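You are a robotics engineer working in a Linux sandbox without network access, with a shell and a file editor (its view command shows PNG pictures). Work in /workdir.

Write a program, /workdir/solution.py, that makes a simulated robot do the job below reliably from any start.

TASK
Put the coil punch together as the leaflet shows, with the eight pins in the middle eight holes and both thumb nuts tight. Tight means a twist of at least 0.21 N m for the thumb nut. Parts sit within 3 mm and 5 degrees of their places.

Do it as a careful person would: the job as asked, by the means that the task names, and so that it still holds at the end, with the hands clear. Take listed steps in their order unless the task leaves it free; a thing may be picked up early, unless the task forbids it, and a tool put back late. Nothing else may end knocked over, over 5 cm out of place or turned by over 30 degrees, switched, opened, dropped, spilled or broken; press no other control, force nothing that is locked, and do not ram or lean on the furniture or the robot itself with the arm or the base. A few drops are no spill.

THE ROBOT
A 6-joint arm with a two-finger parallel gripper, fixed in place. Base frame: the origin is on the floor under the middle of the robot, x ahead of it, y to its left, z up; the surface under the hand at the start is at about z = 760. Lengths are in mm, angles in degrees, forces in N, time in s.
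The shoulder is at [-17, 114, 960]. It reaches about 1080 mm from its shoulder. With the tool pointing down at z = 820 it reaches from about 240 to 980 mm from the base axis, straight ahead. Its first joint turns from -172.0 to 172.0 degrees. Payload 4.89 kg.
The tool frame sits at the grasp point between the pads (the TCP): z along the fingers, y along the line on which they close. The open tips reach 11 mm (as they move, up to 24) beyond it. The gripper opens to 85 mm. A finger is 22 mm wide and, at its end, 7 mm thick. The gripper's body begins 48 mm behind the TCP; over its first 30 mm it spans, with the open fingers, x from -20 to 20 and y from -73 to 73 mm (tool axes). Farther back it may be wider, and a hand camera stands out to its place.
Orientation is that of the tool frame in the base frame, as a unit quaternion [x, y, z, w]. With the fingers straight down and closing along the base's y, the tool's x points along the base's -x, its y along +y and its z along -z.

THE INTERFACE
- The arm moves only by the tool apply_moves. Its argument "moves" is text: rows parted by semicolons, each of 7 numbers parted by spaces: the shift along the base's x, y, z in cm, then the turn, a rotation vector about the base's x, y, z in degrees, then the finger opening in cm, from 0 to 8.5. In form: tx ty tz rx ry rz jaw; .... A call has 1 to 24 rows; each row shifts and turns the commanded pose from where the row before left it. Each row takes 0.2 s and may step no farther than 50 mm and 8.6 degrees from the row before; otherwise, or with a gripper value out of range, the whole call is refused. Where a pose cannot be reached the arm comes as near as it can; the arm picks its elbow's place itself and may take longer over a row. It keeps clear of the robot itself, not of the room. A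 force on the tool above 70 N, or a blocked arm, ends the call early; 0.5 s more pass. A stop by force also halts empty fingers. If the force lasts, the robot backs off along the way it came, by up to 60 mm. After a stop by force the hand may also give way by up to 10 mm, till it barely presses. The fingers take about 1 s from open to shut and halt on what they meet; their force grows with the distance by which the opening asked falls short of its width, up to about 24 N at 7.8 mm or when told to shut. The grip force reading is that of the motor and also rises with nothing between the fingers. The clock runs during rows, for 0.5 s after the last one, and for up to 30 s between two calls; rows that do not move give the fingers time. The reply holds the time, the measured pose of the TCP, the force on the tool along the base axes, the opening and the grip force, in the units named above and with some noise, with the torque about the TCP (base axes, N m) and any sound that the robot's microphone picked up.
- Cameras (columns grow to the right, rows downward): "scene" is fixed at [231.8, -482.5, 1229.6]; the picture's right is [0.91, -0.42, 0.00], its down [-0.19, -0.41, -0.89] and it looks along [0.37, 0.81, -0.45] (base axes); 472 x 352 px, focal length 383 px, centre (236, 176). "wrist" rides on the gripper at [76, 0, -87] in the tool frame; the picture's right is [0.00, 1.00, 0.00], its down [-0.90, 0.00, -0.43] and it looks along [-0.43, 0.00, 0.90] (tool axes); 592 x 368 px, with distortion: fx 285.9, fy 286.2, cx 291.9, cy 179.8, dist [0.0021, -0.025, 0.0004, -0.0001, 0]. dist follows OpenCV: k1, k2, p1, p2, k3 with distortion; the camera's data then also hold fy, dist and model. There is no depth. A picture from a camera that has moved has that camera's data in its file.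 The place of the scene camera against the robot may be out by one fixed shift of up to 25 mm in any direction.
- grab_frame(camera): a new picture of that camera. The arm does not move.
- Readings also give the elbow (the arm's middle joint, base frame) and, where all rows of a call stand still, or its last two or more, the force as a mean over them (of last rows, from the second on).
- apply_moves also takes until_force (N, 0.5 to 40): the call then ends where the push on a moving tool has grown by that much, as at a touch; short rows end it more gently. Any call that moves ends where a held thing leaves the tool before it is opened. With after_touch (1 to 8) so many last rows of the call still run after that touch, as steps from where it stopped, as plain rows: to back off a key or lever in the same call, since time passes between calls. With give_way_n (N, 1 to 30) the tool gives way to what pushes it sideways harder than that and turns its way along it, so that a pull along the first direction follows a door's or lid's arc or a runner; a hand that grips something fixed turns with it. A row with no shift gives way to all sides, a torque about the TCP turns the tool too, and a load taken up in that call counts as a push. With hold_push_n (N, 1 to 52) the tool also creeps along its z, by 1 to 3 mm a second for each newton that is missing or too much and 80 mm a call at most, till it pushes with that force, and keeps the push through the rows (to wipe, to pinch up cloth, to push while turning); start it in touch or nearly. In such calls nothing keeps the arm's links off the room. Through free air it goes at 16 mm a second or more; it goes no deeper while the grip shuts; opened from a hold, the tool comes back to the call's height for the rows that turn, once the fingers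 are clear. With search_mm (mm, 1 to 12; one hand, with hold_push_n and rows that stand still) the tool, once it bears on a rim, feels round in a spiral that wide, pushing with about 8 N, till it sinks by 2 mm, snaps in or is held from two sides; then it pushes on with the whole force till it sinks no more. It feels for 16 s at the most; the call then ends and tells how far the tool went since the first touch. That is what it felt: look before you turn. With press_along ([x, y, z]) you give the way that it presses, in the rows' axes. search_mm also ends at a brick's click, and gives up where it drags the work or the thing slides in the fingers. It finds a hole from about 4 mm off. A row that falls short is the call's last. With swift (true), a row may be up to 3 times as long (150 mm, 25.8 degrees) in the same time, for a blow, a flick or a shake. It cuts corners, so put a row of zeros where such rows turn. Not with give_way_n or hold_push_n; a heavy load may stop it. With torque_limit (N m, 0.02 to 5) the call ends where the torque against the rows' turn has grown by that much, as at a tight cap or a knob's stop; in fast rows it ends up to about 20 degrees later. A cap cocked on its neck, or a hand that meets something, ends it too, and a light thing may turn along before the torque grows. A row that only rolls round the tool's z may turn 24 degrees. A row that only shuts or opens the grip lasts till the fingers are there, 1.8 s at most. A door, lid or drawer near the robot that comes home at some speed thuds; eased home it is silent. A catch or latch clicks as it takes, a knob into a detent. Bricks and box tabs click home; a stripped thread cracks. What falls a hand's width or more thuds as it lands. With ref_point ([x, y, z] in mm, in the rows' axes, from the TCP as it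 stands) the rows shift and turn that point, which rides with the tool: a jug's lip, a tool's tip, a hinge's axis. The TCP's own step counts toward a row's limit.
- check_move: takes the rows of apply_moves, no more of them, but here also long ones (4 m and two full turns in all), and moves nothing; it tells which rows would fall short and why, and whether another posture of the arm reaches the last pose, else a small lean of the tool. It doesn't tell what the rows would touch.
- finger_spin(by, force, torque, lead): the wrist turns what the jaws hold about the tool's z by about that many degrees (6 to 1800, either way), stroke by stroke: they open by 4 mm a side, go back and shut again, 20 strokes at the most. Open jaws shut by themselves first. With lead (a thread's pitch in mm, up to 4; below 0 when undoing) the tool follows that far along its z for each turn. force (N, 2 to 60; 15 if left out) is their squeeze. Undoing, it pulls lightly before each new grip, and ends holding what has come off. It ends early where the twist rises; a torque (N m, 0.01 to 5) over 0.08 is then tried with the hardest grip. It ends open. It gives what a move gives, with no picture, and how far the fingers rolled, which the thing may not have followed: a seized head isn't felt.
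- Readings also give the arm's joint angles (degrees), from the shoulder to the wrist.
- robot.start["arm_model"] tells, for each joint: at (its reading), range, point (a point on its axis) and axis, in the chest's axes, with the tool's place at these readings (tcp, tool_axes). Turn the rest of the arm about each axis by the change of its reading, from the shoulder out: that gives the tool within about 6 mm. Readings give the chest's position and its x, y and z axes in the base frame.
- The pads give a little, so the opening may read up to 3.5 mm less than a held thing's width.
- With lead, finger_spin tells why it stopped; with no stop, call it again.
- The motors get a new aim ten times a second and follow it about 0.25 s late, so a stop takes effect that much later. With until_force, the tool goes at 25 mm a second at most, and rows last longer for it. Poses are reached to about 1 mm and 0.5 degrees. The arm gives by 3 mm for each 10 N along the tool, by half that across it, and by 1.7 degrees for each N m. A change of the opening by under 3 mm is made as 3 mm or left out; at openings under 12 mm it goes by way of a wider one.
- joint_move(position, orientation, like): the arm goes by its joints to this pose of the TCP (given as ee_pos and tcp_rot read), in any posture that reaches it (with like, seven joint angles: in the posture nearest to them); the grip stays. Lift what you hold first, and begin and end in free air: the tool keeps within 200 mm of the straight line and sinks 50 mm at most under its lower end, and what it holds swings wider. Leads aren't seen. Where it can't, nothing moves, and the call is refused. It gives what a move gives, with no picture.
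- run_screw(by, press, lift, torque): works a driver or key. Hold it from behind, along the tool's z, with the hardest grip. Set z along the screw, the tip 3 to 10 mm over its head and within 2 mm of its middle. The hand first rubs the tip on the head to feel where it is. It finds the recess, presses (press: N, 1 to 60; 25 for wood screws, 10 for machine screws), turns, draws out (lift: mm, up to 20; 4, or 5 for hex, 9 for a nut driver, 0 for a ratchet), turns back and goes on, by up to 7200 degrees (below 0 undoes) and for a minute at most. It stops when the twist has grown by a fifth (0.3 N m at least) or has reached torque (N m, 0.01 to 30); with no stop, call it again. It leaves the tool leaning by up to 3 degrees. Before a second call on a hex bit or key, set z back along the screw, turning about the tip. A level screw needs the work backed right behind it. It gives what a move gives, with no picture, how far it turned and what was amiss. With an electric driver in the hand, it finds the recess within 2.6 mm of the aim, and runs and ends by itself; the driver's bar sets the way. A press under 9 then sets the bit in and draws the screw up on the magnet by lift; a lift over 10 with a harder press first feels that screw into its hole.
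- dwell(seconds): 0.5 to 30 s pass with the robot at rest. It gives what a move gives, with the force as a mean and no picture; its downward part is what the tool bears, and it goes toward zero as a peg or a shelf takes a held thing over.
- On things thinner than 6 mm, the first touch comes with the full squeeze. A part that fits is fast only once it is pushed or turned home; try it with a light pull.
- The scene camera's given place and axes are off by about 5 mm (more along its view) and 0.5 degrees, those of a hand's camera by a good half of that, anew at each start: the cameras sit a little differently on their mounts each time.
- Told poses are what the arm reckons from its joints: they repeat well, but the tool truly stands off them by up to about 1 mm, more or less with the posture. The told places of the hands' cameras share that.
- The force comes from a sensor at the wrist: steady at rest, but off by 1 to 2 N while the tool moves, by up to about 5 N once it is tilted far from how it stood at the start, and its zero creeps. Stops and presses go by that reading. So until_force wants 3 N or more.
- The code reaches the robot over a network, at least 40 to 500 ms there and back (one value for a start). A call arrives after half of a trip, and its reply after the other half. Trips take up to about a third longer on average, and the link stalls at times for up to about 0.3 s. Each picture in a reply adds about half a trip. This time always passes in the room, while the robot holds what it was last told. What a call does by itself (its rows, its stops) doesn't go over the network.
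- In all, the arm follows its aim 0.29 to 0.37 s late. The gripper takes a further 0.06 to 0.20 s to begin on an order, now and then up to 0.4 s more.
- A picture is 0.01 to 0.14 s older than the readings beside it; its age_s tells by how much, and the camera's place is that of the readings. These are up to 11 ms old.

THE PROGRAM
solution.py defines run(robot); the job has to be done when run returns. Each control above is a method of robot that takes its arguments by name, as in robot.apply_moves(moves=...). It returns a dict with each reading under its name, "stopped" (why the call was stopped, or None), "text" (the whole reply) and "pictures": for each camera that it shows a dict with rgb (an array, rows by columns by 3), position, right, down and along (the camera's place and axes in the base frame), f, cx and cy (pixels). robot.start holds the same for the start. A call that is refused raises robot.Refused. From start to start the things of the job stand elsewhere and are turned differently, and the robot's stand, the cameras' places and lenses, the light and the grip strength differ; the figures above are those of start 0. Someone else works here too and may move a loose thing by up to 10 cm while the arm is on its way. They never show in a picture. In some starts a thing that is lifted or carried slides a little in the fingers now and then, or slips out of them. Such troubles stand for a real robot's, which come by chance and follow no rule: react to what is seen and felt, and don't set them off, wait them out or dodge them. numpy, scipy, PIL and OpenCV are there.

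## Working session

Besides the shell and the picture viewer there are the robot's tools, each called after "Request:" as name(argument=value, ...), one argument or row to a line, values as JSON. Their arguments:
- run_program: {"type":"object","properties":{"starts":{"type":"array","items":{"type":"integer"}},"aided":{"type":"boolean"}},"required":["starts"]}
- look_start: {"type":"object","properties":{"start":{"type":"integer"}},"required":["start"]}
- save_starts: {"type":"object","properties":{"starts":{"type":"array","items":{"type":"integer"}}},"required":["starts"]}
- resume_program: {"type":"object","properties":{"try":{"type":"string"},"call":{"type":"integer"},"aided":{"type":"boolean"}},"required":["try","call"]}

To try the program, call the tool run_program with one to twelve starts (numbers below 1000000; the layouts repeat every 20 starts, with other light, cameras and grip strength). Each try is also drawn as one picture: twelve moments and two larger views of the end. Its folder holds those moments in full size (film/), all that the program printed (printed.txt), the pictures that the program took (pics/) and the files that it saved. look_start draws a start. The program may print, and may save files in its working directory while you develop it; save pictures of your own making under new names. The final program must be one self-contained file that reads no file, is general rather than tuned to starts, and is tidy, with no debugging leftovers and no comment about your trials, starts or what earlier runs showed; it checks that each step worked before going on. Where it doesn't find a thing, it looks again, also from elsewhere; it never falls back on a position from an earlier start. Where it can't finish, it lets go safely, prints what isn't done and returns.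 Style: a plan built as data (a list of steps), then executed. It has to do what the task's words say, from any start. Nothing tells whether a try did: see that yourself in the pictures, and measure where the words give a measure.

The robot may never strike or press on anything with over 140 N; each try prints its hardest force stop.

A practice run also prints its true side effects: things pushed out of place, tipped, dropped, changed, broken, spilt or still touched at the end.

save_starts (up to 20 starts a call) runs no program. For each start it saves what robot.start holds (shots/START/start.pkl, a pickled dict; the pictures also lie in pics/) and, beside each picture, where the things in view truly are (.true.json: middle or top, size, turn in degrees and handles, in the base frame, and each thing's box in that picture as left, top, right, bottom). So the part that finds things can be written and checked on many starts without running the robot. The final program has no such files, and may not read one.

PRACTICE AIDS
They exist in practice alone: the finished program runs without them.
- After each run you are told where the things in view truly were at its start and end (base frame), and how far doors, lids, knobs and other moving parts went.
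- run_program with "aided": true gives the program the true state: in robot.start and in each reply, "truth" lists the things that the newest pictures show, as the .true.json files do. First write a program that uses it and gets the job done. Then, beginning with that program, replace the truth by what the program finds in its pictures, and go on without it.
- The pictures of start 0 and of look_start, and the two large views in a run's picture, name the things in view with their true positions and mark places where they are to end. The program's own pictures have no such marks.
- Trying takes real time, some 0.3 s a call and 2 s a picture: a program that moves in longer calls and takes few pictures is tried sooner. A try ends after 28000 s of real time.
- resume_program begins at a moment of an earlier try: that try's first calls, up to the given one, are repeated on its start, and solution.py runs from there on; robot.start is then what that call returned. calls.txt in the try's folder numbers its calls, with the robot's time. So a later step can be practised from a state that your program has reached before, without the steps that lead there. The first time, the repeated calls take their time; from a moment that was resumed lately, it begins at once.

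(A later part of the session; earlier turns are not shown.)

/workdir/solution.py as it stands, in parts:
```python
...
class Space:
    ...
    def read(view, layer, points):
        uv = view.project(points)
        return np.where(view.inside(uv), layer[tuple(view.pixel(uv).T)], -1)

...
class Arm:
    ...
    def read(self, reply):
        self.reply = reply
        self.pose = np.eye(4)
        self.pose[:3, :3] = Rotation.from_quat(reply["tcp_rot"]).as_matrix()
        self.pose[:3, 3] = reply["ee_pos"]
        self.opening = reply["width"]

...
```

```bash
cd /workdir; sed -n '/==  3 /,/==  4 /p' runs/052_start100/log.txt | grep -v "\] view " | cut -c1-200; for d in runs/052*; do grep -h -B2 "search_mm" $d/log.txt | cut -c1-150 | sed 's/it sank and bears again, or is held from two sides/SANK/; s/{.hold_push_n.: 8, .search_mm.: 2}/SEARCH/; s/  */ /g' | grep -v "^--" ; done | head -70
```

```text
[114] ==  3 stripper plate on the posts t=234 cpu=32
[117]   move 0 {} OK z 105.9 F [ 0.1  0.4 -0.2] M [-0.05  0.03 -0.02] w 46.0
[118]   fit measure stripper plate [24] d [-0.18  0.29 -0.55  0.    0.    0.01] at [566.3 623.6 773.4] -57.96 sup 0.87/245
[118] take stripper plate w 34 tilt 0 tool tilt 0
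[126]   settle [-0.28 -0.1   0.32] [-0.06 -0.1  -0.07]
[127]   move 11 {'until_force': 6} OK z 39.5 F [-0.3 -0.1 -0.2] M [ 0.03 -0.05  0.  ] w 46.0
[128]   move 4 {'until_force': 4} OK z 35.4 F [-0.3  0.3  0. ] M [-0.04 -0.04 -0.01] w 46.0
[129]   move 0 {} OK z 35.6 F [-0.2  0.2  0.3] M [-0.11 -0.02 -0.03] w 34.0
[130]   move 6 {'until_force': 25} OK z 65.8 F [-0.1  0.2 -3.8] M [-0.02 -0.01 -0.02] w 34.0
[134]   fit weigh_up stripper plate [25] d [-0.13 -0.47 -0.19 -0.1   0.4  -0.23] at [605.9 314.1 909.8] 41.45 sup 0.85/175
[134]   fit measure punch base [25] d [-0.31  0.08 -0.61 -0.    0.    0.  ] at [602.9 351.9 759.3] 41.17 sup 0.93/177
[142]   settle [-0.16  0.15  0.17] [ 0.04 -0.14 -0.02]
[143]   move 9 {'until_force': 5} OK z 140.0 F [ 0.   0.2 -3.2] M [-0.05  0.01 -0.02] w 34.0
[147]   torque [-0.03  0.   -0.02]
[148]   move 5 {'until_force': 5} STOP row 5: F z 129.2 F [ 0.7  0.6 -2.7] M [-0.04  0.05 -0.01] w 34.0
[149]   move 0 {'hold_push_n': 8, 'search_mm': 2} STOP row 3: it sank and bears again, or is held from two sides z 120.1 F [ 0.8  0.  -2.1] M [-0.08  0.06 -0.03] w 34.0
[153]   torque [-0.03  0.05 -0.01]
[154]   move 18 {'until_force': 5} STOP row 3: F z 120.1 F [ 0.3  0.2 -2.9] M [-0.04  0.05  0.  ] w 34.0
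[155]   move 0 {'hold_push_n': 8, 'search_mm': 2} STOP row 3: it sank and bears again, or is held from two sides z 119.9 F [-0.4  0.2 -3.4] M [ 0.   -0.04 -0.04] w 34.0
[159]   torque [-0.06  0.06 -0.02]
[160]   move 18 {'until_force': 5} STOP row 4: F z 115.4 F [ 0.  -0.2 -2.6] M [-0.01  0.06 -0.03] w 34.0
[161]   move 0 {'hold_push_n': 8, 'search_mm': 2} STOP row 3: it sank and bears again, or is held from two sides z 114.5 F [-2.4 -2.2 -3.1] M [-0.01  0.05 -0.03] w 34.0
[165]   torque [-0.07  0.08 -0.03]
[166]   move 16 {'until_force': 5} STOP row 3: F z 114.5 F [-1.3 -2.4 -2.1] M [-0.02 -0.02 -0.02] w 34.0
[167]   move 0 {'hold_push_n': 8, 'search_mm': 2} STOP row 3: it sank and bears again, or is held from two sides z 114.1 F [ 0.9 -0.1 -2.3] M [-0.01  0.08 -0.04] w 34.0
[171]   torque [-0.01  0.08 -0.02]
[172]   move 16 {'until_force': 5} STOP row 3: F z 113.5 F [ 0.7  0.  -3.3] M [ 0.    0.09 -0.03] w 34.0
[172] TROUBLE the stripper plate sticks on its way down
[173]   move 8 {'until_force': 30} OK z 176.0 F [-0.2 -0.2 -3.7] M [ 0.03 -0.02 -0.02] w 34.0
[173] ==  3 stripper plate on the posts t=352 cpu=39
[176]   fit weigh_up stripper plate [26] d [-0.13  0.14  0.31 -0.1  -1.1  -0.2 ] at [602.8 312.  909.8] 41.4 sup 0.28/165
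[176]   fit weigh_up stripper plate [26] d [ 0.32  0.01 -1.01  0.02  0.43 -0.06] at [604.2 313.1 911.2] 41.26 sup 0.82/163
[176]   fit measure punch base [26] d [-0.11 -0.28  0.19 -0.    0.   -0.04] at [602.8 351.6 759.5] 41.14 sup 0.97/175
[178]   settle [-0.    0.01 -0.57] [-0.02 -0.11 -0.01]
[179]   move 15 {'until_force': 5} OK z 140.3 F [ 1.4  0.7 -2.7] M [ 0.1  -0.13 -0.01] w 34.0
[183]   torque [ 0.09 -0.09 -0.07]
[184]   move 6 {'until_force': 5} STOP row 6: F z 128.0 F [ 0.8  0.6 -2.5] M [-0.04  0.04 -0.01] w 34.0
[185]   move 0 {'hold_push_n': 8, 'search_mm': 2} STOP row 3: it sank and bears again, or is held from two sides z 63.9 F [ 0.1  0.3 -1.8] M [ 0.07 -0.1   0.  ] w 34.0
[186]   move 5 {'until_force': 3} STOP row 3: F z 63.9 F [-0.4 -0.2 -2.5] M [ 0.07 -0.1  -0.01] w 34.0
[187]   move 0 {} OK z 63.9 F [-0.5 -0.1  0.1] M [ 0.02 -0.06 -0.01] w 46.0
[189]   fit leave stripper plate [27] d [ 0.51 -0.72  0.08  0.09  0.13  0.08] at [587.2 370.2 802.6] 41.21 sup 0.85/229
[189] ==  4 spring 1 on its post t=384 cpu=39
[147] torque [-0.03 0. -0.02]
[148] move 5 {'until_force': 5} STOP row 5: F z 129.2 F [ 0.7 0.6 -2.7] M [-0.04 0.05 -0.01] w 34.0
[149] move 0 SEARCH STOP row 3: SANK z 120.1 F [ 0.8 0. -2.1] M [-0.08 
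[153] torque [-0.03 0.05 -0.01]
[154] move 18 {'until_force': 5} STOP row 3: F z 120.1 F [ 0.3 0.2 -2.9] M [-0.04 0.05 0. ] w 34.0
[155] move 0 SEARCH STOP row 3: SANK z 119.9 F [-0.4 0.2 -3.4] M [ 0. -
[159] torque [-0.06 0.06 -0.02]
[160] move 18 {'until_force': 5} STOP row 4: F z 115.4 F [ 0. -0.2 -2.6] M [-0.01 0.06 -0.03] w 34.0
[161] move 0 SEARCH STOP row 3: SANK z 114.5 F [-2.4 -2.2 -3.1] M [-0.01 
[165] torque [-0.07 0.08 -0.03]
[166] move 16 {'until_force': 5} STOP row 3: F z 114.5 F [-1.3 -2.4 -2.1] M [-0.02 -0.02 -0.02] w 34.0
[167] move 0 SEARCH STOP row 3: SANK z 114.1 F [ 0.9 -0.1 -2.3] M [-0.01 
[183] torque [ 0.09 -0.09 -0.07]
[184] move 6 {'until_force': 5} STOP row 6: F z 128.0 F [ 0.8 0.6 -2.5] M [-0.04 0.04 -0.01] w 34.0
[185] move 0 SEARCH STOP row 3: SANK z 63.9 F [ 0.1 0.3 -1.8] M [ 0.07 -0
[292] torque [-0.06 0.02 -0.01]
[293] move 6 {'until_force': 5} STOP row 6: F z 131.8 F [ 0.1 -0.3 -2.2] M [0.05 0.03 0. ] w 34.0
[294] move 0 SEARCH STOP row 3: SANK z 96.9 F [ 0.9 -0.2 -2.5] M [ 0.02 0
[227] torque [0.04 0.04 0.01]
[228] move 5 {'until_force': 5} STOP row 5: F z 129.5 F [ 0.3 -0.1 -1. ] M [-0.04 0.21 -0.03] w 34.0
[229] move 0 SEARCH STOP row 3: SANK z 65.4 F [ 0.4 0.1 -0.8] M [-0.12 0
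[309] torque [-0.02 0.12 0. ]
[310] move 6 {'until_force': 5} STOP row 6: F z 131.4 F [ 0.8 0.2 -1.9] M [-0.06 0.12 -0.01] w 34.0
[311] move 0 SEARCH OK z 123.9 F [ 1.6 -1. 4.3] M [-0.14 0.06 0.33] w 34.0
[315] torque [-0.07 -0.08 0.32]
[316] move 8 {'until_force': 5} STOP row 4: F z 117.4 F [ 3.4 -0.4 -4.6] M [-0.17 0.17 0.06] w 34.0
[317] move 0 SEARCH STOP row 3: SANK z 98.0 F [ 0.4 0.4 -2.6] M [-0.06 0
[561] move 6 {'until_force': 5} OK z 135.2 F [ 1.5 0.3 -1.7] M [-0.09 0.29 0. ] w 28.0
[565] torque [-0.09 0.3 -0.01]
[566] move 0 SEARCH STOP None z 116.4 F [ 0.4 -2.9 -0.1] M [-0.13 -0.01 0.44] w 28.0
[184] move 6 {'until_force': 5} OK z 127.8 F [-0.5 1. -0.3] M [0.14 0. 0.09] w 34.1
[188] torque [ 0.13 -0.01 0.07]
[189] move 0 SEARCH OK z 114.9 F [-2.4 -3.2 5.1] M [-0.19 0.2 -1.35] w 34.7
[193] torque [-0.14 0.2 -1.32]
[194] move 16 {'until_force': 5} STOP row 3: F z 114.8 F [ 0.9 0.1 -2.5] M [ 0.04 0.1 -0.44] w 34.4
[195] move 0 SEARCH STOP row 3: SANK z 114.2 F [ 1.4 0.1 -2.7] M [ 0.03 
[199] torque [-0.04 0.1 -0.67]
[200] move 16 {'until_force': 5} STOP row 7: F z 101.8 F [ 0.4 -0.2 -4.6] M [ 0.03 0.01 -0.57] w 34.1
[201] move 0 SEARCH STOP row 3: SANK z 64.9 F [-0.7 0.9 -0.9] M [-0.08 -0
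[579] torque [-0.08 -0.12 0.02]
[580] move 6 {'until_force': 5} STOP row 6: F z 138.6 F [ 0.1 -0.3 -1.9] M [-0.04 -0.02 0.05] w 27.9
[581] move 0 SEARCH STOP row 3: SANK z 117.3 F [-0.5 0.4 0.4] M [-0.07 -
[471] torque [-0.01 -0.12 0.01]
[472] move 5 {'until_force': 5} STOP row 5: F z 129.3 F [-1.3 0.3 -2. ] M [-0.12 -0.19 0.01] w 34.0
[473] move 0 SEARCH STOP row 3: SANK z 64.8 F [-0.7 -0.6 -1.1] M [-0.03 -0
[563] torque [-0.05 -0.13 0.02]
[564] move 5 {'until_force': 5} STOP row 5: F z 131.2 F [-0.9 -0.1 -2. ] M [ 0.02 -0.14 0.02] w 34.0
[565] move 0 SEARCH STOP row 3: SANK z 97.5 F [-1.1 -0.1 1.5] M [ 0.06 -0
[193] move 6 {'until_force': 5} OK z 126.2 F [-0.6 -0.5 -2.5] M [ 0.06 -0.1 -0.01] w 34.0
[197] torque [ 0.06 -0.09 -0.02]
[198] move 0 SEARCH STOP row 3: SANK z 64.8 F [ 1.1 -0.4 -1.5] M [ 0.13 -0
[284] move 9 {'until_force': 5} OK z 156.9 F [ 0.3 -0.3 0.5] M [ 0.02 0.04 -0.02] w 17.6
[285] move 6 {'until_force': 5} STOP row 6: F z 145.6 F [-0.2 -0.4 1.3] M [ 0.06 0.01 -0.02] w 17.6
[286] move 0 SEARCH STOP row 3: SANK z 87.4 F [-0.6 -0.4 1.1] M [ 0.01 -0
[319] torque [ 0.06 0.01 -0.04]
[320] move 5 {'until_force': 5} STOP row 5: F z 131.2 F [ 0.2 -0.8 -2. ] M [ 0.11 0.02 -0.03] w 34.0
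[321] move 0 SEARCH STOP row 3: SANK z 98.0 F [ 0.4 0. -1.7] M [-0.01 0
[588] move 6 {'until_force': 5} OK z 137.1 F [-0.4 0.1 0.8] M [-0.18 -0.1 -0.03] w 28.1
[592] torque [-0.15 -0.14 -0.03]
[593] move 0 SEARCH STOP row 3: SANK z 131.0 F [ 0.6 -1.2 1.5] M [ 0.09 
[597] torque [ 0.08 0. -0.04]
[598] move 4 {'until_force': 5} STOP row 3: F z 131.0 F [ 0.4 -0.9 1.2] M [ 0.1 0. -0.04] w 28.1
[599] move 0 SEARCH STOP row 3: SANK z 117.1 F [-0.8 0.3 1. ] M [ 0.1 
[145] torque [0.04 0.09 0.02]
[146] move 20 {'until_force': 5} STOP row 7: F z 115.9 F [ 0.6 -0.3 -2.6] M [ 0.04 -0.02 0. ] w 34.1
[147] move 0 SEARCH OK z 114.1 F [ 4.7 -1.4 4.7] M [ 0.07 -0.06 0.3 ] w 34.1
[525] torque [0.07 0.08 0.03]
[526] move 6 {'until_force': 5} STOP row 4: F z 130.5 F [ 1.3 -0.4 -6.4] M [0.06 0.23 0.03] w 28.1
[527] move 0 SEARCH STOP row 3: SANK z 116.6 F [ 2.4 0. -2. ] M [ 0.04 -
[176] torque [ 0. -0.01 -0. ]
```

```bash
cd /workdir && grep -n "hold_push_n" src/*.py && wc -l src/*.py && cat build.sh dev_log.py
```

```text
src/g_hand.py:455:        self.arm.move(shifted(self.arm.aim, way), step=3, hold_push_n=6, press_along=[0, 0, -1])
src/h_work.py:261:                self.arm.follow([], rest=3, hold_push_n=8, search_mm=2)
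   104 src/a_head.py
   299 src/b_shapes.py
   344 src/c_view.py
   128 src/d1_find.py
   167 src/d2_hunt.py
   175 src/e_arm.py
   234 src/f_bench.py
   493 src/g_hand.py
   352 src/h_work.py
  2296 total
#!/bin/sh
cd /workdir; cat src/*.py > core.py; cat core.py $@ > solution.py

import pickle,time,traceback,sys,base64
np.set_printoptions(precision=2,suppress=True,linewidth=200)
LOG=open('log.txt','w'); VIEWS=[]; NCALL=[0]; FITTER=[None]; TRUTH=[None]
KINDS={k.name:k for k in list(globals().values()) if isinstance(k,Kind)}
def log(*a): print(f'[{NCALL[0]}]',*a,file=LOG,flush=True)
def _wrap(owner,name,after=None,before=None):
    g=globals(); f=getattr(owner,name) if owner else g[name]
    def w(*a,**k):
        if before: before(*a,**k)
        r=f(*a,**k)
        if after: after(r,*a,**k)
        return r
    if owner: setattr(owner,name,w)
    else: g[name]=w
def _state(h):
    b=h.bench
    if not b: return None
    ix=lambda t:[i for i,o in enumerate(b.things) if o is t][0]
    return dict(things=[(t.kind.name,t.pose,[ix(r) for r in t.riders]) for t in b.things],leaf=b.leaflet.pose,bare=b.bare.astype(np.int16),foreign=b.foreign.astype(np.int16),
        mount=h.arm.mount,aim=h.arm.aim,jaw=h.arm.jaw,held=h.held and (ix(h.held),h.hold,(h.grip.tool,h.grip.width,h.grip.opening,h.grip.cost)),call=NCALL[0])
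def _restore(h,d):
    h.bench=b=Bench(leaflet_thing(d['leaf'])); b.things=[Thing(KINDS[k],T) for k,T,_ in d['things']]
    for t,(_,_,r) in zip(b.things,d['things']): t.riders=[b.things[i] for i in r]
    b.bare,b.foreign=d['bare'].astype(float),d['foreign'].astype(float); h.arm.mount,h.arm.aim,h.arm.jaw=d['mount'],d['aim'],d['jaw']; NCALL[0]=d['call']
    if d['held']: h.held,h.hold,h.grip=b.things[d['held'][0]],d['held'][1],Grip(*d['held'][2])
def _v(v,*a):
    v.n=len(VIEWS); VIEWS.append(0); log('view',v.n)
    h=FITTER[0]
    pickle.dump(dict(v=(v.rgb.astype(np.uint8),v.pose,v.tool,v.opening),load=v.load and (v.load.kind.name,v.load.pose),things=[(t.kind.name,t.pose) for t in h.bench.things] if h.bench else [],leaf=h.bench and h.bench.leaflet.pose,truth=TRUTH[0]),open(f'v{v.n:03d}.pkl','wb'))
_wrap(Hand,'view',_v)
def _init(r,s,*a):
    FITTER[0]=s
    if STATE: _restore(s,STATE)
_wrap(Hand,'__init__',_init)
def _f(r,s,poses,jaw=None,rest=0,**o):
    if o or not r or not poses: log('  move',len(poses),o,'OK' if r else 'STOP '+str(s.reply['stopped']).replace('the force on the tool changed by as much as was asked','F').replace('stopped in ','').split(';')[0][:70],'z %.1f'%(s.pose[2,3]-TABLE),'F',np.array(s.reply['wrist_force']),'M',np.array(s.reply['wrist_torque']),'w',s.opening)
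_wrap(Arm,'follow',_f)
_wrap(Arm,'torque',lambda r,s:log('  torque',r))
_wrap(Arm,'settle',lambda r,s,goal,point=(0,0,0),*a,**k:log('  settle',(apply(goal,point)-apply(s.pose,point)).ravel(),rotvec(goal@inv(s.pose))))
def _r(r,views,kind,T,spread,others=(),pivot=SAME,prior=None):
    if sys._getframe(3).f_code.co_name not in('find','<listcomp>','calibrate','hunt','fit_freely'):
        log('  fit',sys._getframe(2).f_code.co_name,kind.name,[getattr(v,'n',0) for v in views],'d',six_of(inv(T@pivot)@r.pose@pivot),'at',r.pose[:3,3].round(1),round(yaw_of(r.pose),2),'sup %.2f/%d'%(r.support,r.count))
_wrap(None,'refine',_r)
_wrap(None,'calibrate',lambda r,*a:log('calib',r[0][:3,3],six_of(inv(a[2])@r[0]),r[1][:3,3],round(yaw_of(r[1]),2)))
_wrap(None,'find_leaflet',lambda r,*a:log('leaflet',r[0][:2,3],round(yaw_of(r[0])),round(r[1],2)))
def _h(r,views,kind,known,middle,half,height,hints=()):
    log('HUNT',kind.name,[v.n for v in views],'|'.join('%s t%.0f y%.0f %.2f/%d'%(((f.pose@kind.middle)[:3,3]).round(),tilt_of(f.pose),yaw_of(f.pose),f.support,f.count) for f in r[:3]))
    pickle.dump(([v.n for v in views],kind.name,[(t.kind.name,t.pose) for t in known if t.kind.name!='leaflet'],middle,half,height),open(f'h{views[0].n:03d}.pkl','wb'))
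_wrap(None,'hunt',_h)
_wrap(Hand,'take',before=lambda s,t,g:log('take',t.kind.name,'w',g.width,'tilt %.0f tool tilt %.0f'%(tilt_of(t.pose),180-tilt_of(t.pose@g.tool))))
_wrap(Hand,'set_down',before=lambda s,p:log('set_down',p[:3,3].round(),'tilt %.0f tool tilt %.0f'%(tilt_of(p),180-tilt_of(p@inv(s.hold)))))
_wrap(Trouble,'__init__',before=lambda s,m,*a:log('TROUBLE',m))
class _Robot:
    def __init__(s,r): 
        s.r=r; s.start=dict(r.start); s.Refused=r.Refused
        if STATE: s.start['pictures']={'wrist':dict(right=[1,0,0],down=[0,1,0],along=[0,0,1],position=[0,0,0])}
    def __getattr__(s,n):
        def f(**k):
            NCALL[0]+=1; r=getattr(s.r,n)(**k); t=r.get('text','')
            if n=='grab_frame': TRUTH[0]=r.get('truth')
            if n=='check_move' and 'every row is in reach' not in t: log('check',t[:200])
            if n=='finger_spin': log('spin',k,{a:b for a,b in r.items() if a not in('text','pictures','tcp_rot','elbow','joint angles','chest position','chest axes','time_s','finger_force')})
            for w in ('thud','click','crack'):
                if w in t: log('SOUND',w)
            return r
        return f
for _i,_s in enumerate(PLAN):
    def _mk(a,i):
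        def w(f,s):
            log('== ',i,s.name,'t=%.0f cpu=%.0f'%(f.arm.reply['time_s'],time.process_time()))
            pickle.dump((i,_state(f)),open(f's{NCALL[0]:04d}.pkl','wb'))
            try: return a(f,s)
            except Trouble: raise
            except Exception: log('Error',traceback.format_exc()); raise
        return w
    _s.action=_mk(_s.action,_i)
_rec=Fitter.recover
def _recover(f,s):
    try: return _rec(f,s)
    except Trouble: raise
    except Exception: log('Error',traceback.format_exc()); raise
Fitter.recover=_recover
_run=run; STATE=None
def resume(blob,last=None):
    global STATE
    i,STATE=pickle.loads(base64.b64decode(blob)); PLAN[:]=PLAN[i:last]
def run(robot):
    try: _run(_Robot(robot))
    except Exception: log(traceback.format_exc()); print('CRASH',traceback.format_exc()[-300:])
    if FITTER[0]: pickle.dump((len(PLAN),_state(FITTER[0])),open(f's{NCALL[0]:04d}.pkl','wb'))
    log('END')
```

```bash
cd /workdir && cat src/h_work.py
```

```text
# ---------------------------------------------------------------- the work

@dataclass
class Step:
    name: str
    action: object
    kind: Kind = None
    seat: np.ndarray = None     # the part's place in the base's frame
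    mouth: float = POST_TOP     # height of its underside where it meets post, dowel or hole

    @property
    def drop(self):
        return self.mouth - self.seat[2, 3]


PITCH, THREAD_START = 1.25, 7.6
TIGHT, SNUG = 0.28, 0.42        # N m: the twist that has to be felt, and the one that is tried for after it


class Fitter(Hand):
    """Carries out the steps."""

    def attempt(self, step):
        """Carries out a step, and puts things right after each trouble. Tells whether it is done."""
        self.misses = []
        for self.tries in range(9):
            try:
                if self.tries:
                    self.recover(step)
                step.action(self, step)
                return True
            except Exception as trouble:
                print(f"{step.name}: {trouble}")
        return False

    def recover(self, step):
        """Draws back. A part that has given trouble twice is put down and looked at afresh; a lost one is sought."""
        self.withdraw()
        if self.lost and not self.held:
            self.arm.grip(85)
            if not (self.lost.kind is step.kind and self.seek_on_guide(self.lost, step)):
                self.search(self.lost)
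            self.lost = None
        if self.held and (self.grip not in GRIPS.get(step.kind, ()) or step.kind is TRAY or self.tries % 2 == 0):
            thing = self.held
            self.put_away()
            self.search(thing)

    def retire(self):
        """Leaves the hand empty and clear of everything."""
        with suppress(Exception):
            self.withdraw()
            if self.held:
                self.put_away()
        if self.held:
            self.arm.rise(-300, step=3, until_force=4)
            self.let_go()
        self.arm.move(self.chain.within_reach(raised(self.arm.aim, max(0.0, CARRY + 60 - self.arm.aim[2, 3]))),
                      until_force=30)

    def survey(self, step):
        """Finds the base, calibrates the camera on it, and then finds all other parts."""
        if not self.bench:
            self.find_leaflet()
        bench, views = self.bench, self.overview(np.random.uniform(-1, 1, 2) * 40 * bool(self.tries))
        bench.things = self.chart(views, *self.whole_table()).find(BASE)
        if not bench.things:
            raise Trouble("the base is not to be seen")
        self.calibrate()
        for view in views:
            view.pose = view.tool @ self.arm.mount
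        chart = self.chart(views, *self.whole_table())
        if not bench.take_stock(chart):
            chart = self.chart(views + self.overview((-60, 110)), *self.whole_table())
            if not bench.take_stock(chart):
                raise Trouble("not all the parts are to be seen")
        bench.note_floor(chart)

    def seating(self, step, T, obstacles):
        """The grips with which the hand can bring a part to its seat on a base at this pose, with their costs."""
        for grip in GRIPS[step.kind]:
            cost = self.strain(T @ step.seat @ grip.tool, step.drop + 25, grip, obstacles)
            if step.kind is TRAY and self.strain(T @ FRONT @ grip.tool, LOOK, grip, obstacles) is None:
                continue
            if cost is not None:
                yield cost + grip.cost, grip

    def grip_for(self, thing, step):
        """The best grip that serves both where the thing lies and at its seat, or None."""
        base = self.bench.base
        apart_from_punch = self.bench.obstacles(without=[base, *base.riders, thing])
        around = apart_from_punch if self.on_guide(thing, step) else self.bench.obstacles(without=[thing])
        return self.choose(thing, self.seating(step, base.pose, apart_from_punch), around)

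    def on_guide(self, thing, step):
        """Whether a part is in the slot, on its post or in its hole, if only part of the way."""
        x, y, z, *swing = six_of(inv(self.bench.base.pose @ step.seat) @ thing.pose)
        if step.kind is TRAY:
            return abs(x) < 8 and -110 < y < 5 and abs(z) < 10 and np.linalg.norm(swing) < 12
        return np.hypot(x, y) < 4 and -3 < z < step.drop and abs(thing.pose[2, 2]) > 0.96

    def fetch(self, step):
        """Takes a part for the step. One that lies awkwardly is moved to a better place first."""
        for _ in range(8):
            seat = self.bench.base.pose @ step.seat
            thing = min(self.bench.loose(step.kind), key=lambda part: apart(part.pose, seat))
            grip = self.grip_for(thing, step)
            if not grip:
                self.carry(thing, self.havens(thing))
            elif self.approach(thing, grip):
                return self.take(thing, grip)
        raise Trouble(f"the {step.kind.name} cannot be taken")

    # -- the tray

    def plan_room(self):
        """The pulls on the base after which the tray can go in and all seats are in reach, and the ground needed."""
        base, light = self.bench.base, self.bench.loose(TRAY, STOP, SPRING, NUT)
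        room = self.bench.room([thing for thing in self.bench.things if thing not in (base, *light)])
        obstacles = self.bench.obstacles(without=[base, *light])

        def can_pull(pulls):
            T = base.pose
            for post, shift in pulls:
                if self.post_grip(T, post, shift, obstacles) is None:
                    return False
                T = dragged(T, post, shift)[-1]
            return all(any(self.seating(step, T, obstacles)) for step in PLAN if step.kind)

        for plans in drag_plans(base.pose, room):
            for _, pulls, passed in plans[:60]:
                if can_pull(pulls):
                    return pulls, [Thing(CORRIDOR, passed[-1])] + [Thing(SLEDGE, T) for T in passed[1:]]
        raise Trouble("there is no room to slide the tray in")

    def make_room(self):
        """Takes one step toward a clear way into the slot. Tells whether it was clear already."""
        pulls, ground = self.plan_room()
        for thing in self.bench.loose(STOP, SPRING, NUT, TRAY):
            needed = ground[1:] if thing.kind is TRAY else ground
            if any(area.covers(thing.skin[:, :2], 15).any() for area in needed):
                self.carry(thing, self.free_places(thing, ground))
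                return False
        if pulls:
            self.drag(*pulls[0])
        return not pulls

    def bring_before_slot(self, tray, step):
        base = self.bench.base
        for _ in range(16):
            if not self.make_room():
                continue
            if not tray.is_at(base.pose @ FRONT, 7, 4):
                self.carry(tray, [base.pose @ FRONT] + self.free_places(tray, [Thing(CORRIDOR, base.pose)]))
                continue
            self.travel(raised(base.pose @ pose(y=50) @ self.grip_for(tray, step).tool, 160))
            if self.sight(base, [self.view()]) and tray.is_at(base.pose @ FRONT, 7, 4):
                return
            self.search(base)
        raise Trouble("the tray cannot be brought before the slot")

    def enter_slot(self, step):
        """Lifts the held tray to the slot and pushes its front edge in."""
        self.lift(10)
        for side, height in ((0, 2), (0, 3.5), (0.8, 2), (-0.8, 2), (0, 0.7)):
            track = self.bench.base.pose @ pose(side, 0, step.seat[2, 3] + height)
            self.arm.settle(track @ pose(y=-126) @ inv(self.hold), apply(self.hold, (0, 56, 0)), 0.25, 0.4, 0.15)
            if self.push_to(-106, 1.5, 5):
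                return
            self.push_to(-133, 4, 30)
        self.arm.rise(-14, step=1, until_force=3)
        self.let_go()
        raise Trouble("the tray does not enter the slot")

    def slide_in(self, step):
        tray = self.bench.all_of(TRAY)[0]
        if not self.on_guide(tray, step):
            self.bring_before_slot(tray, step)
        self.fetch(step)
        if self.on_guide(tray, step):
            depth = (inv(self.bench.base.pose) @ tray.pose)[1, 3]
            self.arm.move(self.bench.base.pose @ pose(0, depth, step.seat[2, 3] + 1) @ inv(self.hold), step=2)
        else:
            self.enter_slot(step)
        self.push_to(step.seat[1, 3] - 4, 4, 10)
        self.push_to(step.seat[1, 3] + 4, 1, 4)
        self.arm.rise(-4, step=1, until_force=3)
        self.leave(step)

    def push_to(self, depth, step, force):
        """Moves the held tray along the slot to that y of the base. Tells whether it got there without that force."""
        base = self.bench.base.pose
        length = depth - (inv(base) @ self.arm.aim @ self.hold)[1, 3]
        arrived = self.arm.move(shifted(self.arm.aim, length * base[:3, 1]), step=step, until_force=force)
        self.check_hold()
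        return arrived

    # -- parts that go on from above

    def look_at_seat(self, step, stand, target, reach):
        self.travel(stand)
        view = self.view()
        if not self.weigh_up(view):
            raise Trouble(f"the {step.kind.name} cannot be made out in the fingers")
        if not self.sight(target, [view], reach):
            self.search(self.bench.base)
            raise Trouble("the base is not where it was")

    def aim_at(self, step):
        """Looks at the base and at the held part from beside the seat. Gives the seat's pose."""
        base = self.bench.base
        if step.kind is PIN:
            carrier = self.bench.all_of(CARRIER)[0]
            self.look_at_seat(step, base.pose @ step.seat @ pose(0, 31, step.drop + 12) @ inv(self.hold), carrier, 6)
            return carrier.pose @ pose(step.seat[0, 3], 0, -29)
        above = raised(base.pose @ step.seat, CARRY - TABLE - step.seat[2, 3]) @ inv(self.hold)
        obstacles = self.bench.obstacles(without=[self.held])
        middle = (inv(above) @ base.pose)[:2, 3]
        sides = [above @ pose(np.clip(middle[0] + 25, -60, 60), y) for y in both(55)]
        stand = max(sides, key=lambda T: self.chain.reaches(T) * gap(obstacles, self.body(), [T])
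                    - 0.05 * apart(T, base.pose))
        self.look_at_seat(step, stand, base, 12)
        if step.kind is NUT:
            stud = Thing(STUD, base.pose @ step.seat)
            self.look_at_seat(step, raised(stud.pose, step.drop + 9) @ inv(self.hold) @ pose(x=-26), stud, 3)
            return stud.pose
        return base.pose @ step.seat

    def bring_over(self, step, seat):
        """Holds the part right above its mouth."""
        mouth = raised(seat, step.drop) @ inv(self.hold)
        self.arm.move(raised(mouth, min(25.0, self.arm.aim[2, 3] - mouth[2, 3]) if step.kind is not STOP else 100))
        heading = 0.08 if step.kind.is_long else 0.3
        self.arm.settle(raised(mouth, 3 + self.doubt), self.hold[:3, 3], 0.2, heading=heading)

    def thread_on(self, step):
        """Lowers the held part past its mouth. Gives its seat."""
        for offset in FEELERS:
            seat = self.aim_at(step) @ pose(*offset)
            self.bring_over(step, seat)
            if self.arm.rise(-9 - self.doubt, step=1, until_force=4 if step.kind in (PIN, NUT) else 5):
                return seat
            self.touched_at(TABLE + step.mouth)
            self.lift(28)
        raise Trouble(f"the {step.kind.name} does not go on")

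    def lower_to(self, seat, height):
        """Lowers the held part to that height over its seat. Tells whether it went freely, with neither end caught."""
        way = height - self.height_over(seat)
        if way > -1:
            return True
        if not self.held.kind.is_long:
            return self.arm.rise(way, step=3, until_force=5)
        before = self.arm.torque()
        return self.arm.rise(way, step=3, until_force=5) and np.linalg.norm(self.arm.torque() - before) < 0.15

    def slide_down(self, seat):
        """Lowers the held part to its seat. Where it catches, as on the posts' shoulders, it feels its way on."""
        for catches in range(5):
            if catches:
                self.arm.follow([], rest=3, hold_push_n=8, search_mm=2)
                self.arm.aim = self.arm.pose
                self.check_hold()
            if self.lower_to(seat, max(3, TABLE + SHOULDER - 3 - seat[2, 3])) and self.lower_to(seat, 3):
                self.arm.rise(-5, step=1, until_force=3)
            if self.height_over(seat) < (5 if self.held.kind.is_long else 2.5):
                return
        raise Trouble(f"the {self.held.kind.name} sticks on its way down")

    def hold_on_guide(self, step):
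        """Gets a part into the fingers and past its mouth. Gives its seat."""
        if not self.held:
            self.fetch(step)
            if self.on_guide(self.held, step):
                return self.bench.base.pose @ step.seat
            self.lift()
        return self.thread_on(step)

    def put_on(self, step):
        self.slide_down(self.hold_on_guide(step))
        self.leave(step)

    def leave(self, step):
        """Lets go of the part, and checks by eye that it sits in its place."""
        thing, base = self.held, self.bench.base
        self.let_go()
        seat = thing.pose = base.pose @ step.seat
        fit = refine([self.view()], thing.kind, seat, (0.7, 0.7, 0.5, 0.3, 0.3, 0.3), self.bench.others(thing))
        if not (fit.good(0.5, 15) and thing.is_at(fit.pose, 3, 3)):
            self.lost = thing
            raise Trouble(f"the {thing.kind.name} is not seen in its place")
        base.riders.append(thing)

    def seek_on_guide(self, thing, step):
        """Looks for a part that was lost near its seat, in it or on the way into it. Tells whether it is there."""
        base, kind = self.bench.base, step.kind
        if apart(thing.pose, base.pose @ step.seat) > (115 if kind is TRAY else 15):
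            return False
        views = self.look_round((base.pose @ step.seat @ pose(y=-70 * (kind is TRAY)))[:2, 3], CARRY + 50)
        if not self.sight(base, views):
            base.move_to(self.track_down(base))
            return False
        if kind is TRAY:
            stations, slack = [pose(y=-out) for out in range(0, 112, 8)], (0, 4, 3, 3, 0, 0)
        else:
            stations, slack = [pose(z=up) for up in np.arange(0, step.drop - 2, 8)], (0, 0, 4, 0, 5 * kind.is_long, 0)
        others = [other for other in self.bench.things if other is not thing]
        fits = [refine(views, kind, sweep(views, kind, base.pose @ step.seat @ station, slack, others),
                       (0.7, 0.7, 1, 0.5, 0.5, 0.3), others) for station in stations]
        fit = max(fits, key=lambda fit: fit.support)
        if fit.good(0.6, 30):
            thing.pose = fit.pose
        return fit.good(0.6, 30)

    # -- the nuts

    def screw_on(self, step):
        seat = self.hold_on_guide(step)
        if self.height_over(seat) > THREAD_START + 1:
            self.slide_down(raised(seat, THREAD_START))
        for _ in range(4):
            why = self.arm.spin(by=900, force=15, torque=TIGHT, lead=PITCH)
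            if why:
                break
        if "torque asked" not in (why or "") or self.height_over(seat) > 4.5:
            self.lost = self.held
            self.let_go()
            raise Trouble(f"the thumb nut did not run down ({why})")
        for _ in range(2):
            self.arm.spin(by=40, force=15, torque=SNUG, lead=PITCH)
        self.leave(step)


PLAN = [
    Step("find the parts", Fitter.survey),
    Step("chip tray into the slot", Fitter.slide_in, TRAY, pose(0, -12, 8), 50),
    Step("paper stop on the dowels", Fitter.put_on, STOP, pose(DOWEL_X, -32, DECK), DECK + 14),
    Step("stripper plate on the posts", Fitter.put_on, STRIPPER, pose(0, ROW, 43)),
    *[Step(f"spring {n} on its post", Fitter.put_on, SPRING, pose(x, ROW, 49)) for n, x in enumerate(POSTS, 1)],
    Step("pin carrier on the springs", Fitter.put_on, CARRIER, pose(0, ROW, 74)),
    *[Step(f"pin {n} in its hole", Fitter.put_on, PIN, pose(x, ROW, 45), 86) for n, x in enumerate(HOLES[2:10], 1)],
    Step("pressure bar on the posts", Fitter.put_on, BAR, pose(0, ROW, 86)),
    *[Step(f"thumb nut {n} tight", Fitter.screw_on, NUT, pose(x, ROW, 107)) for n, x in enumerate(POSTS, 1)],
]


def run(robot):
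    fitter, remaining = Fitter(robot), list(PLAN)
    while remaining and fitter.attempt(remaining[0]):
        remaining.pop(0)
    fitter.retire()
    print("Not done: " + "; ".join(step.name for step in remaining) if remaining else "The coil punch is put together.")
```

```bash
cd /workdir && sed -i 's/hold_push_n=8, search_mm=2/hold_push_n=5, search_mm=2/' src/h_work.py && ./build.sh dev_log.py && python -c "import ast;ast.parse(open('solution.py').read())" && OMP_NUM_THREADS=1 python -c "import core" && echo ok; free -m; df -h /workdir | tail -1
```

```text
ok
               total        used        free      shared  buff/cache   available
Mem:            3984         397        3482          13         341        3587
Swap:              0           0           0
/dev/vda        252G  7.6G   74G  10% /
```

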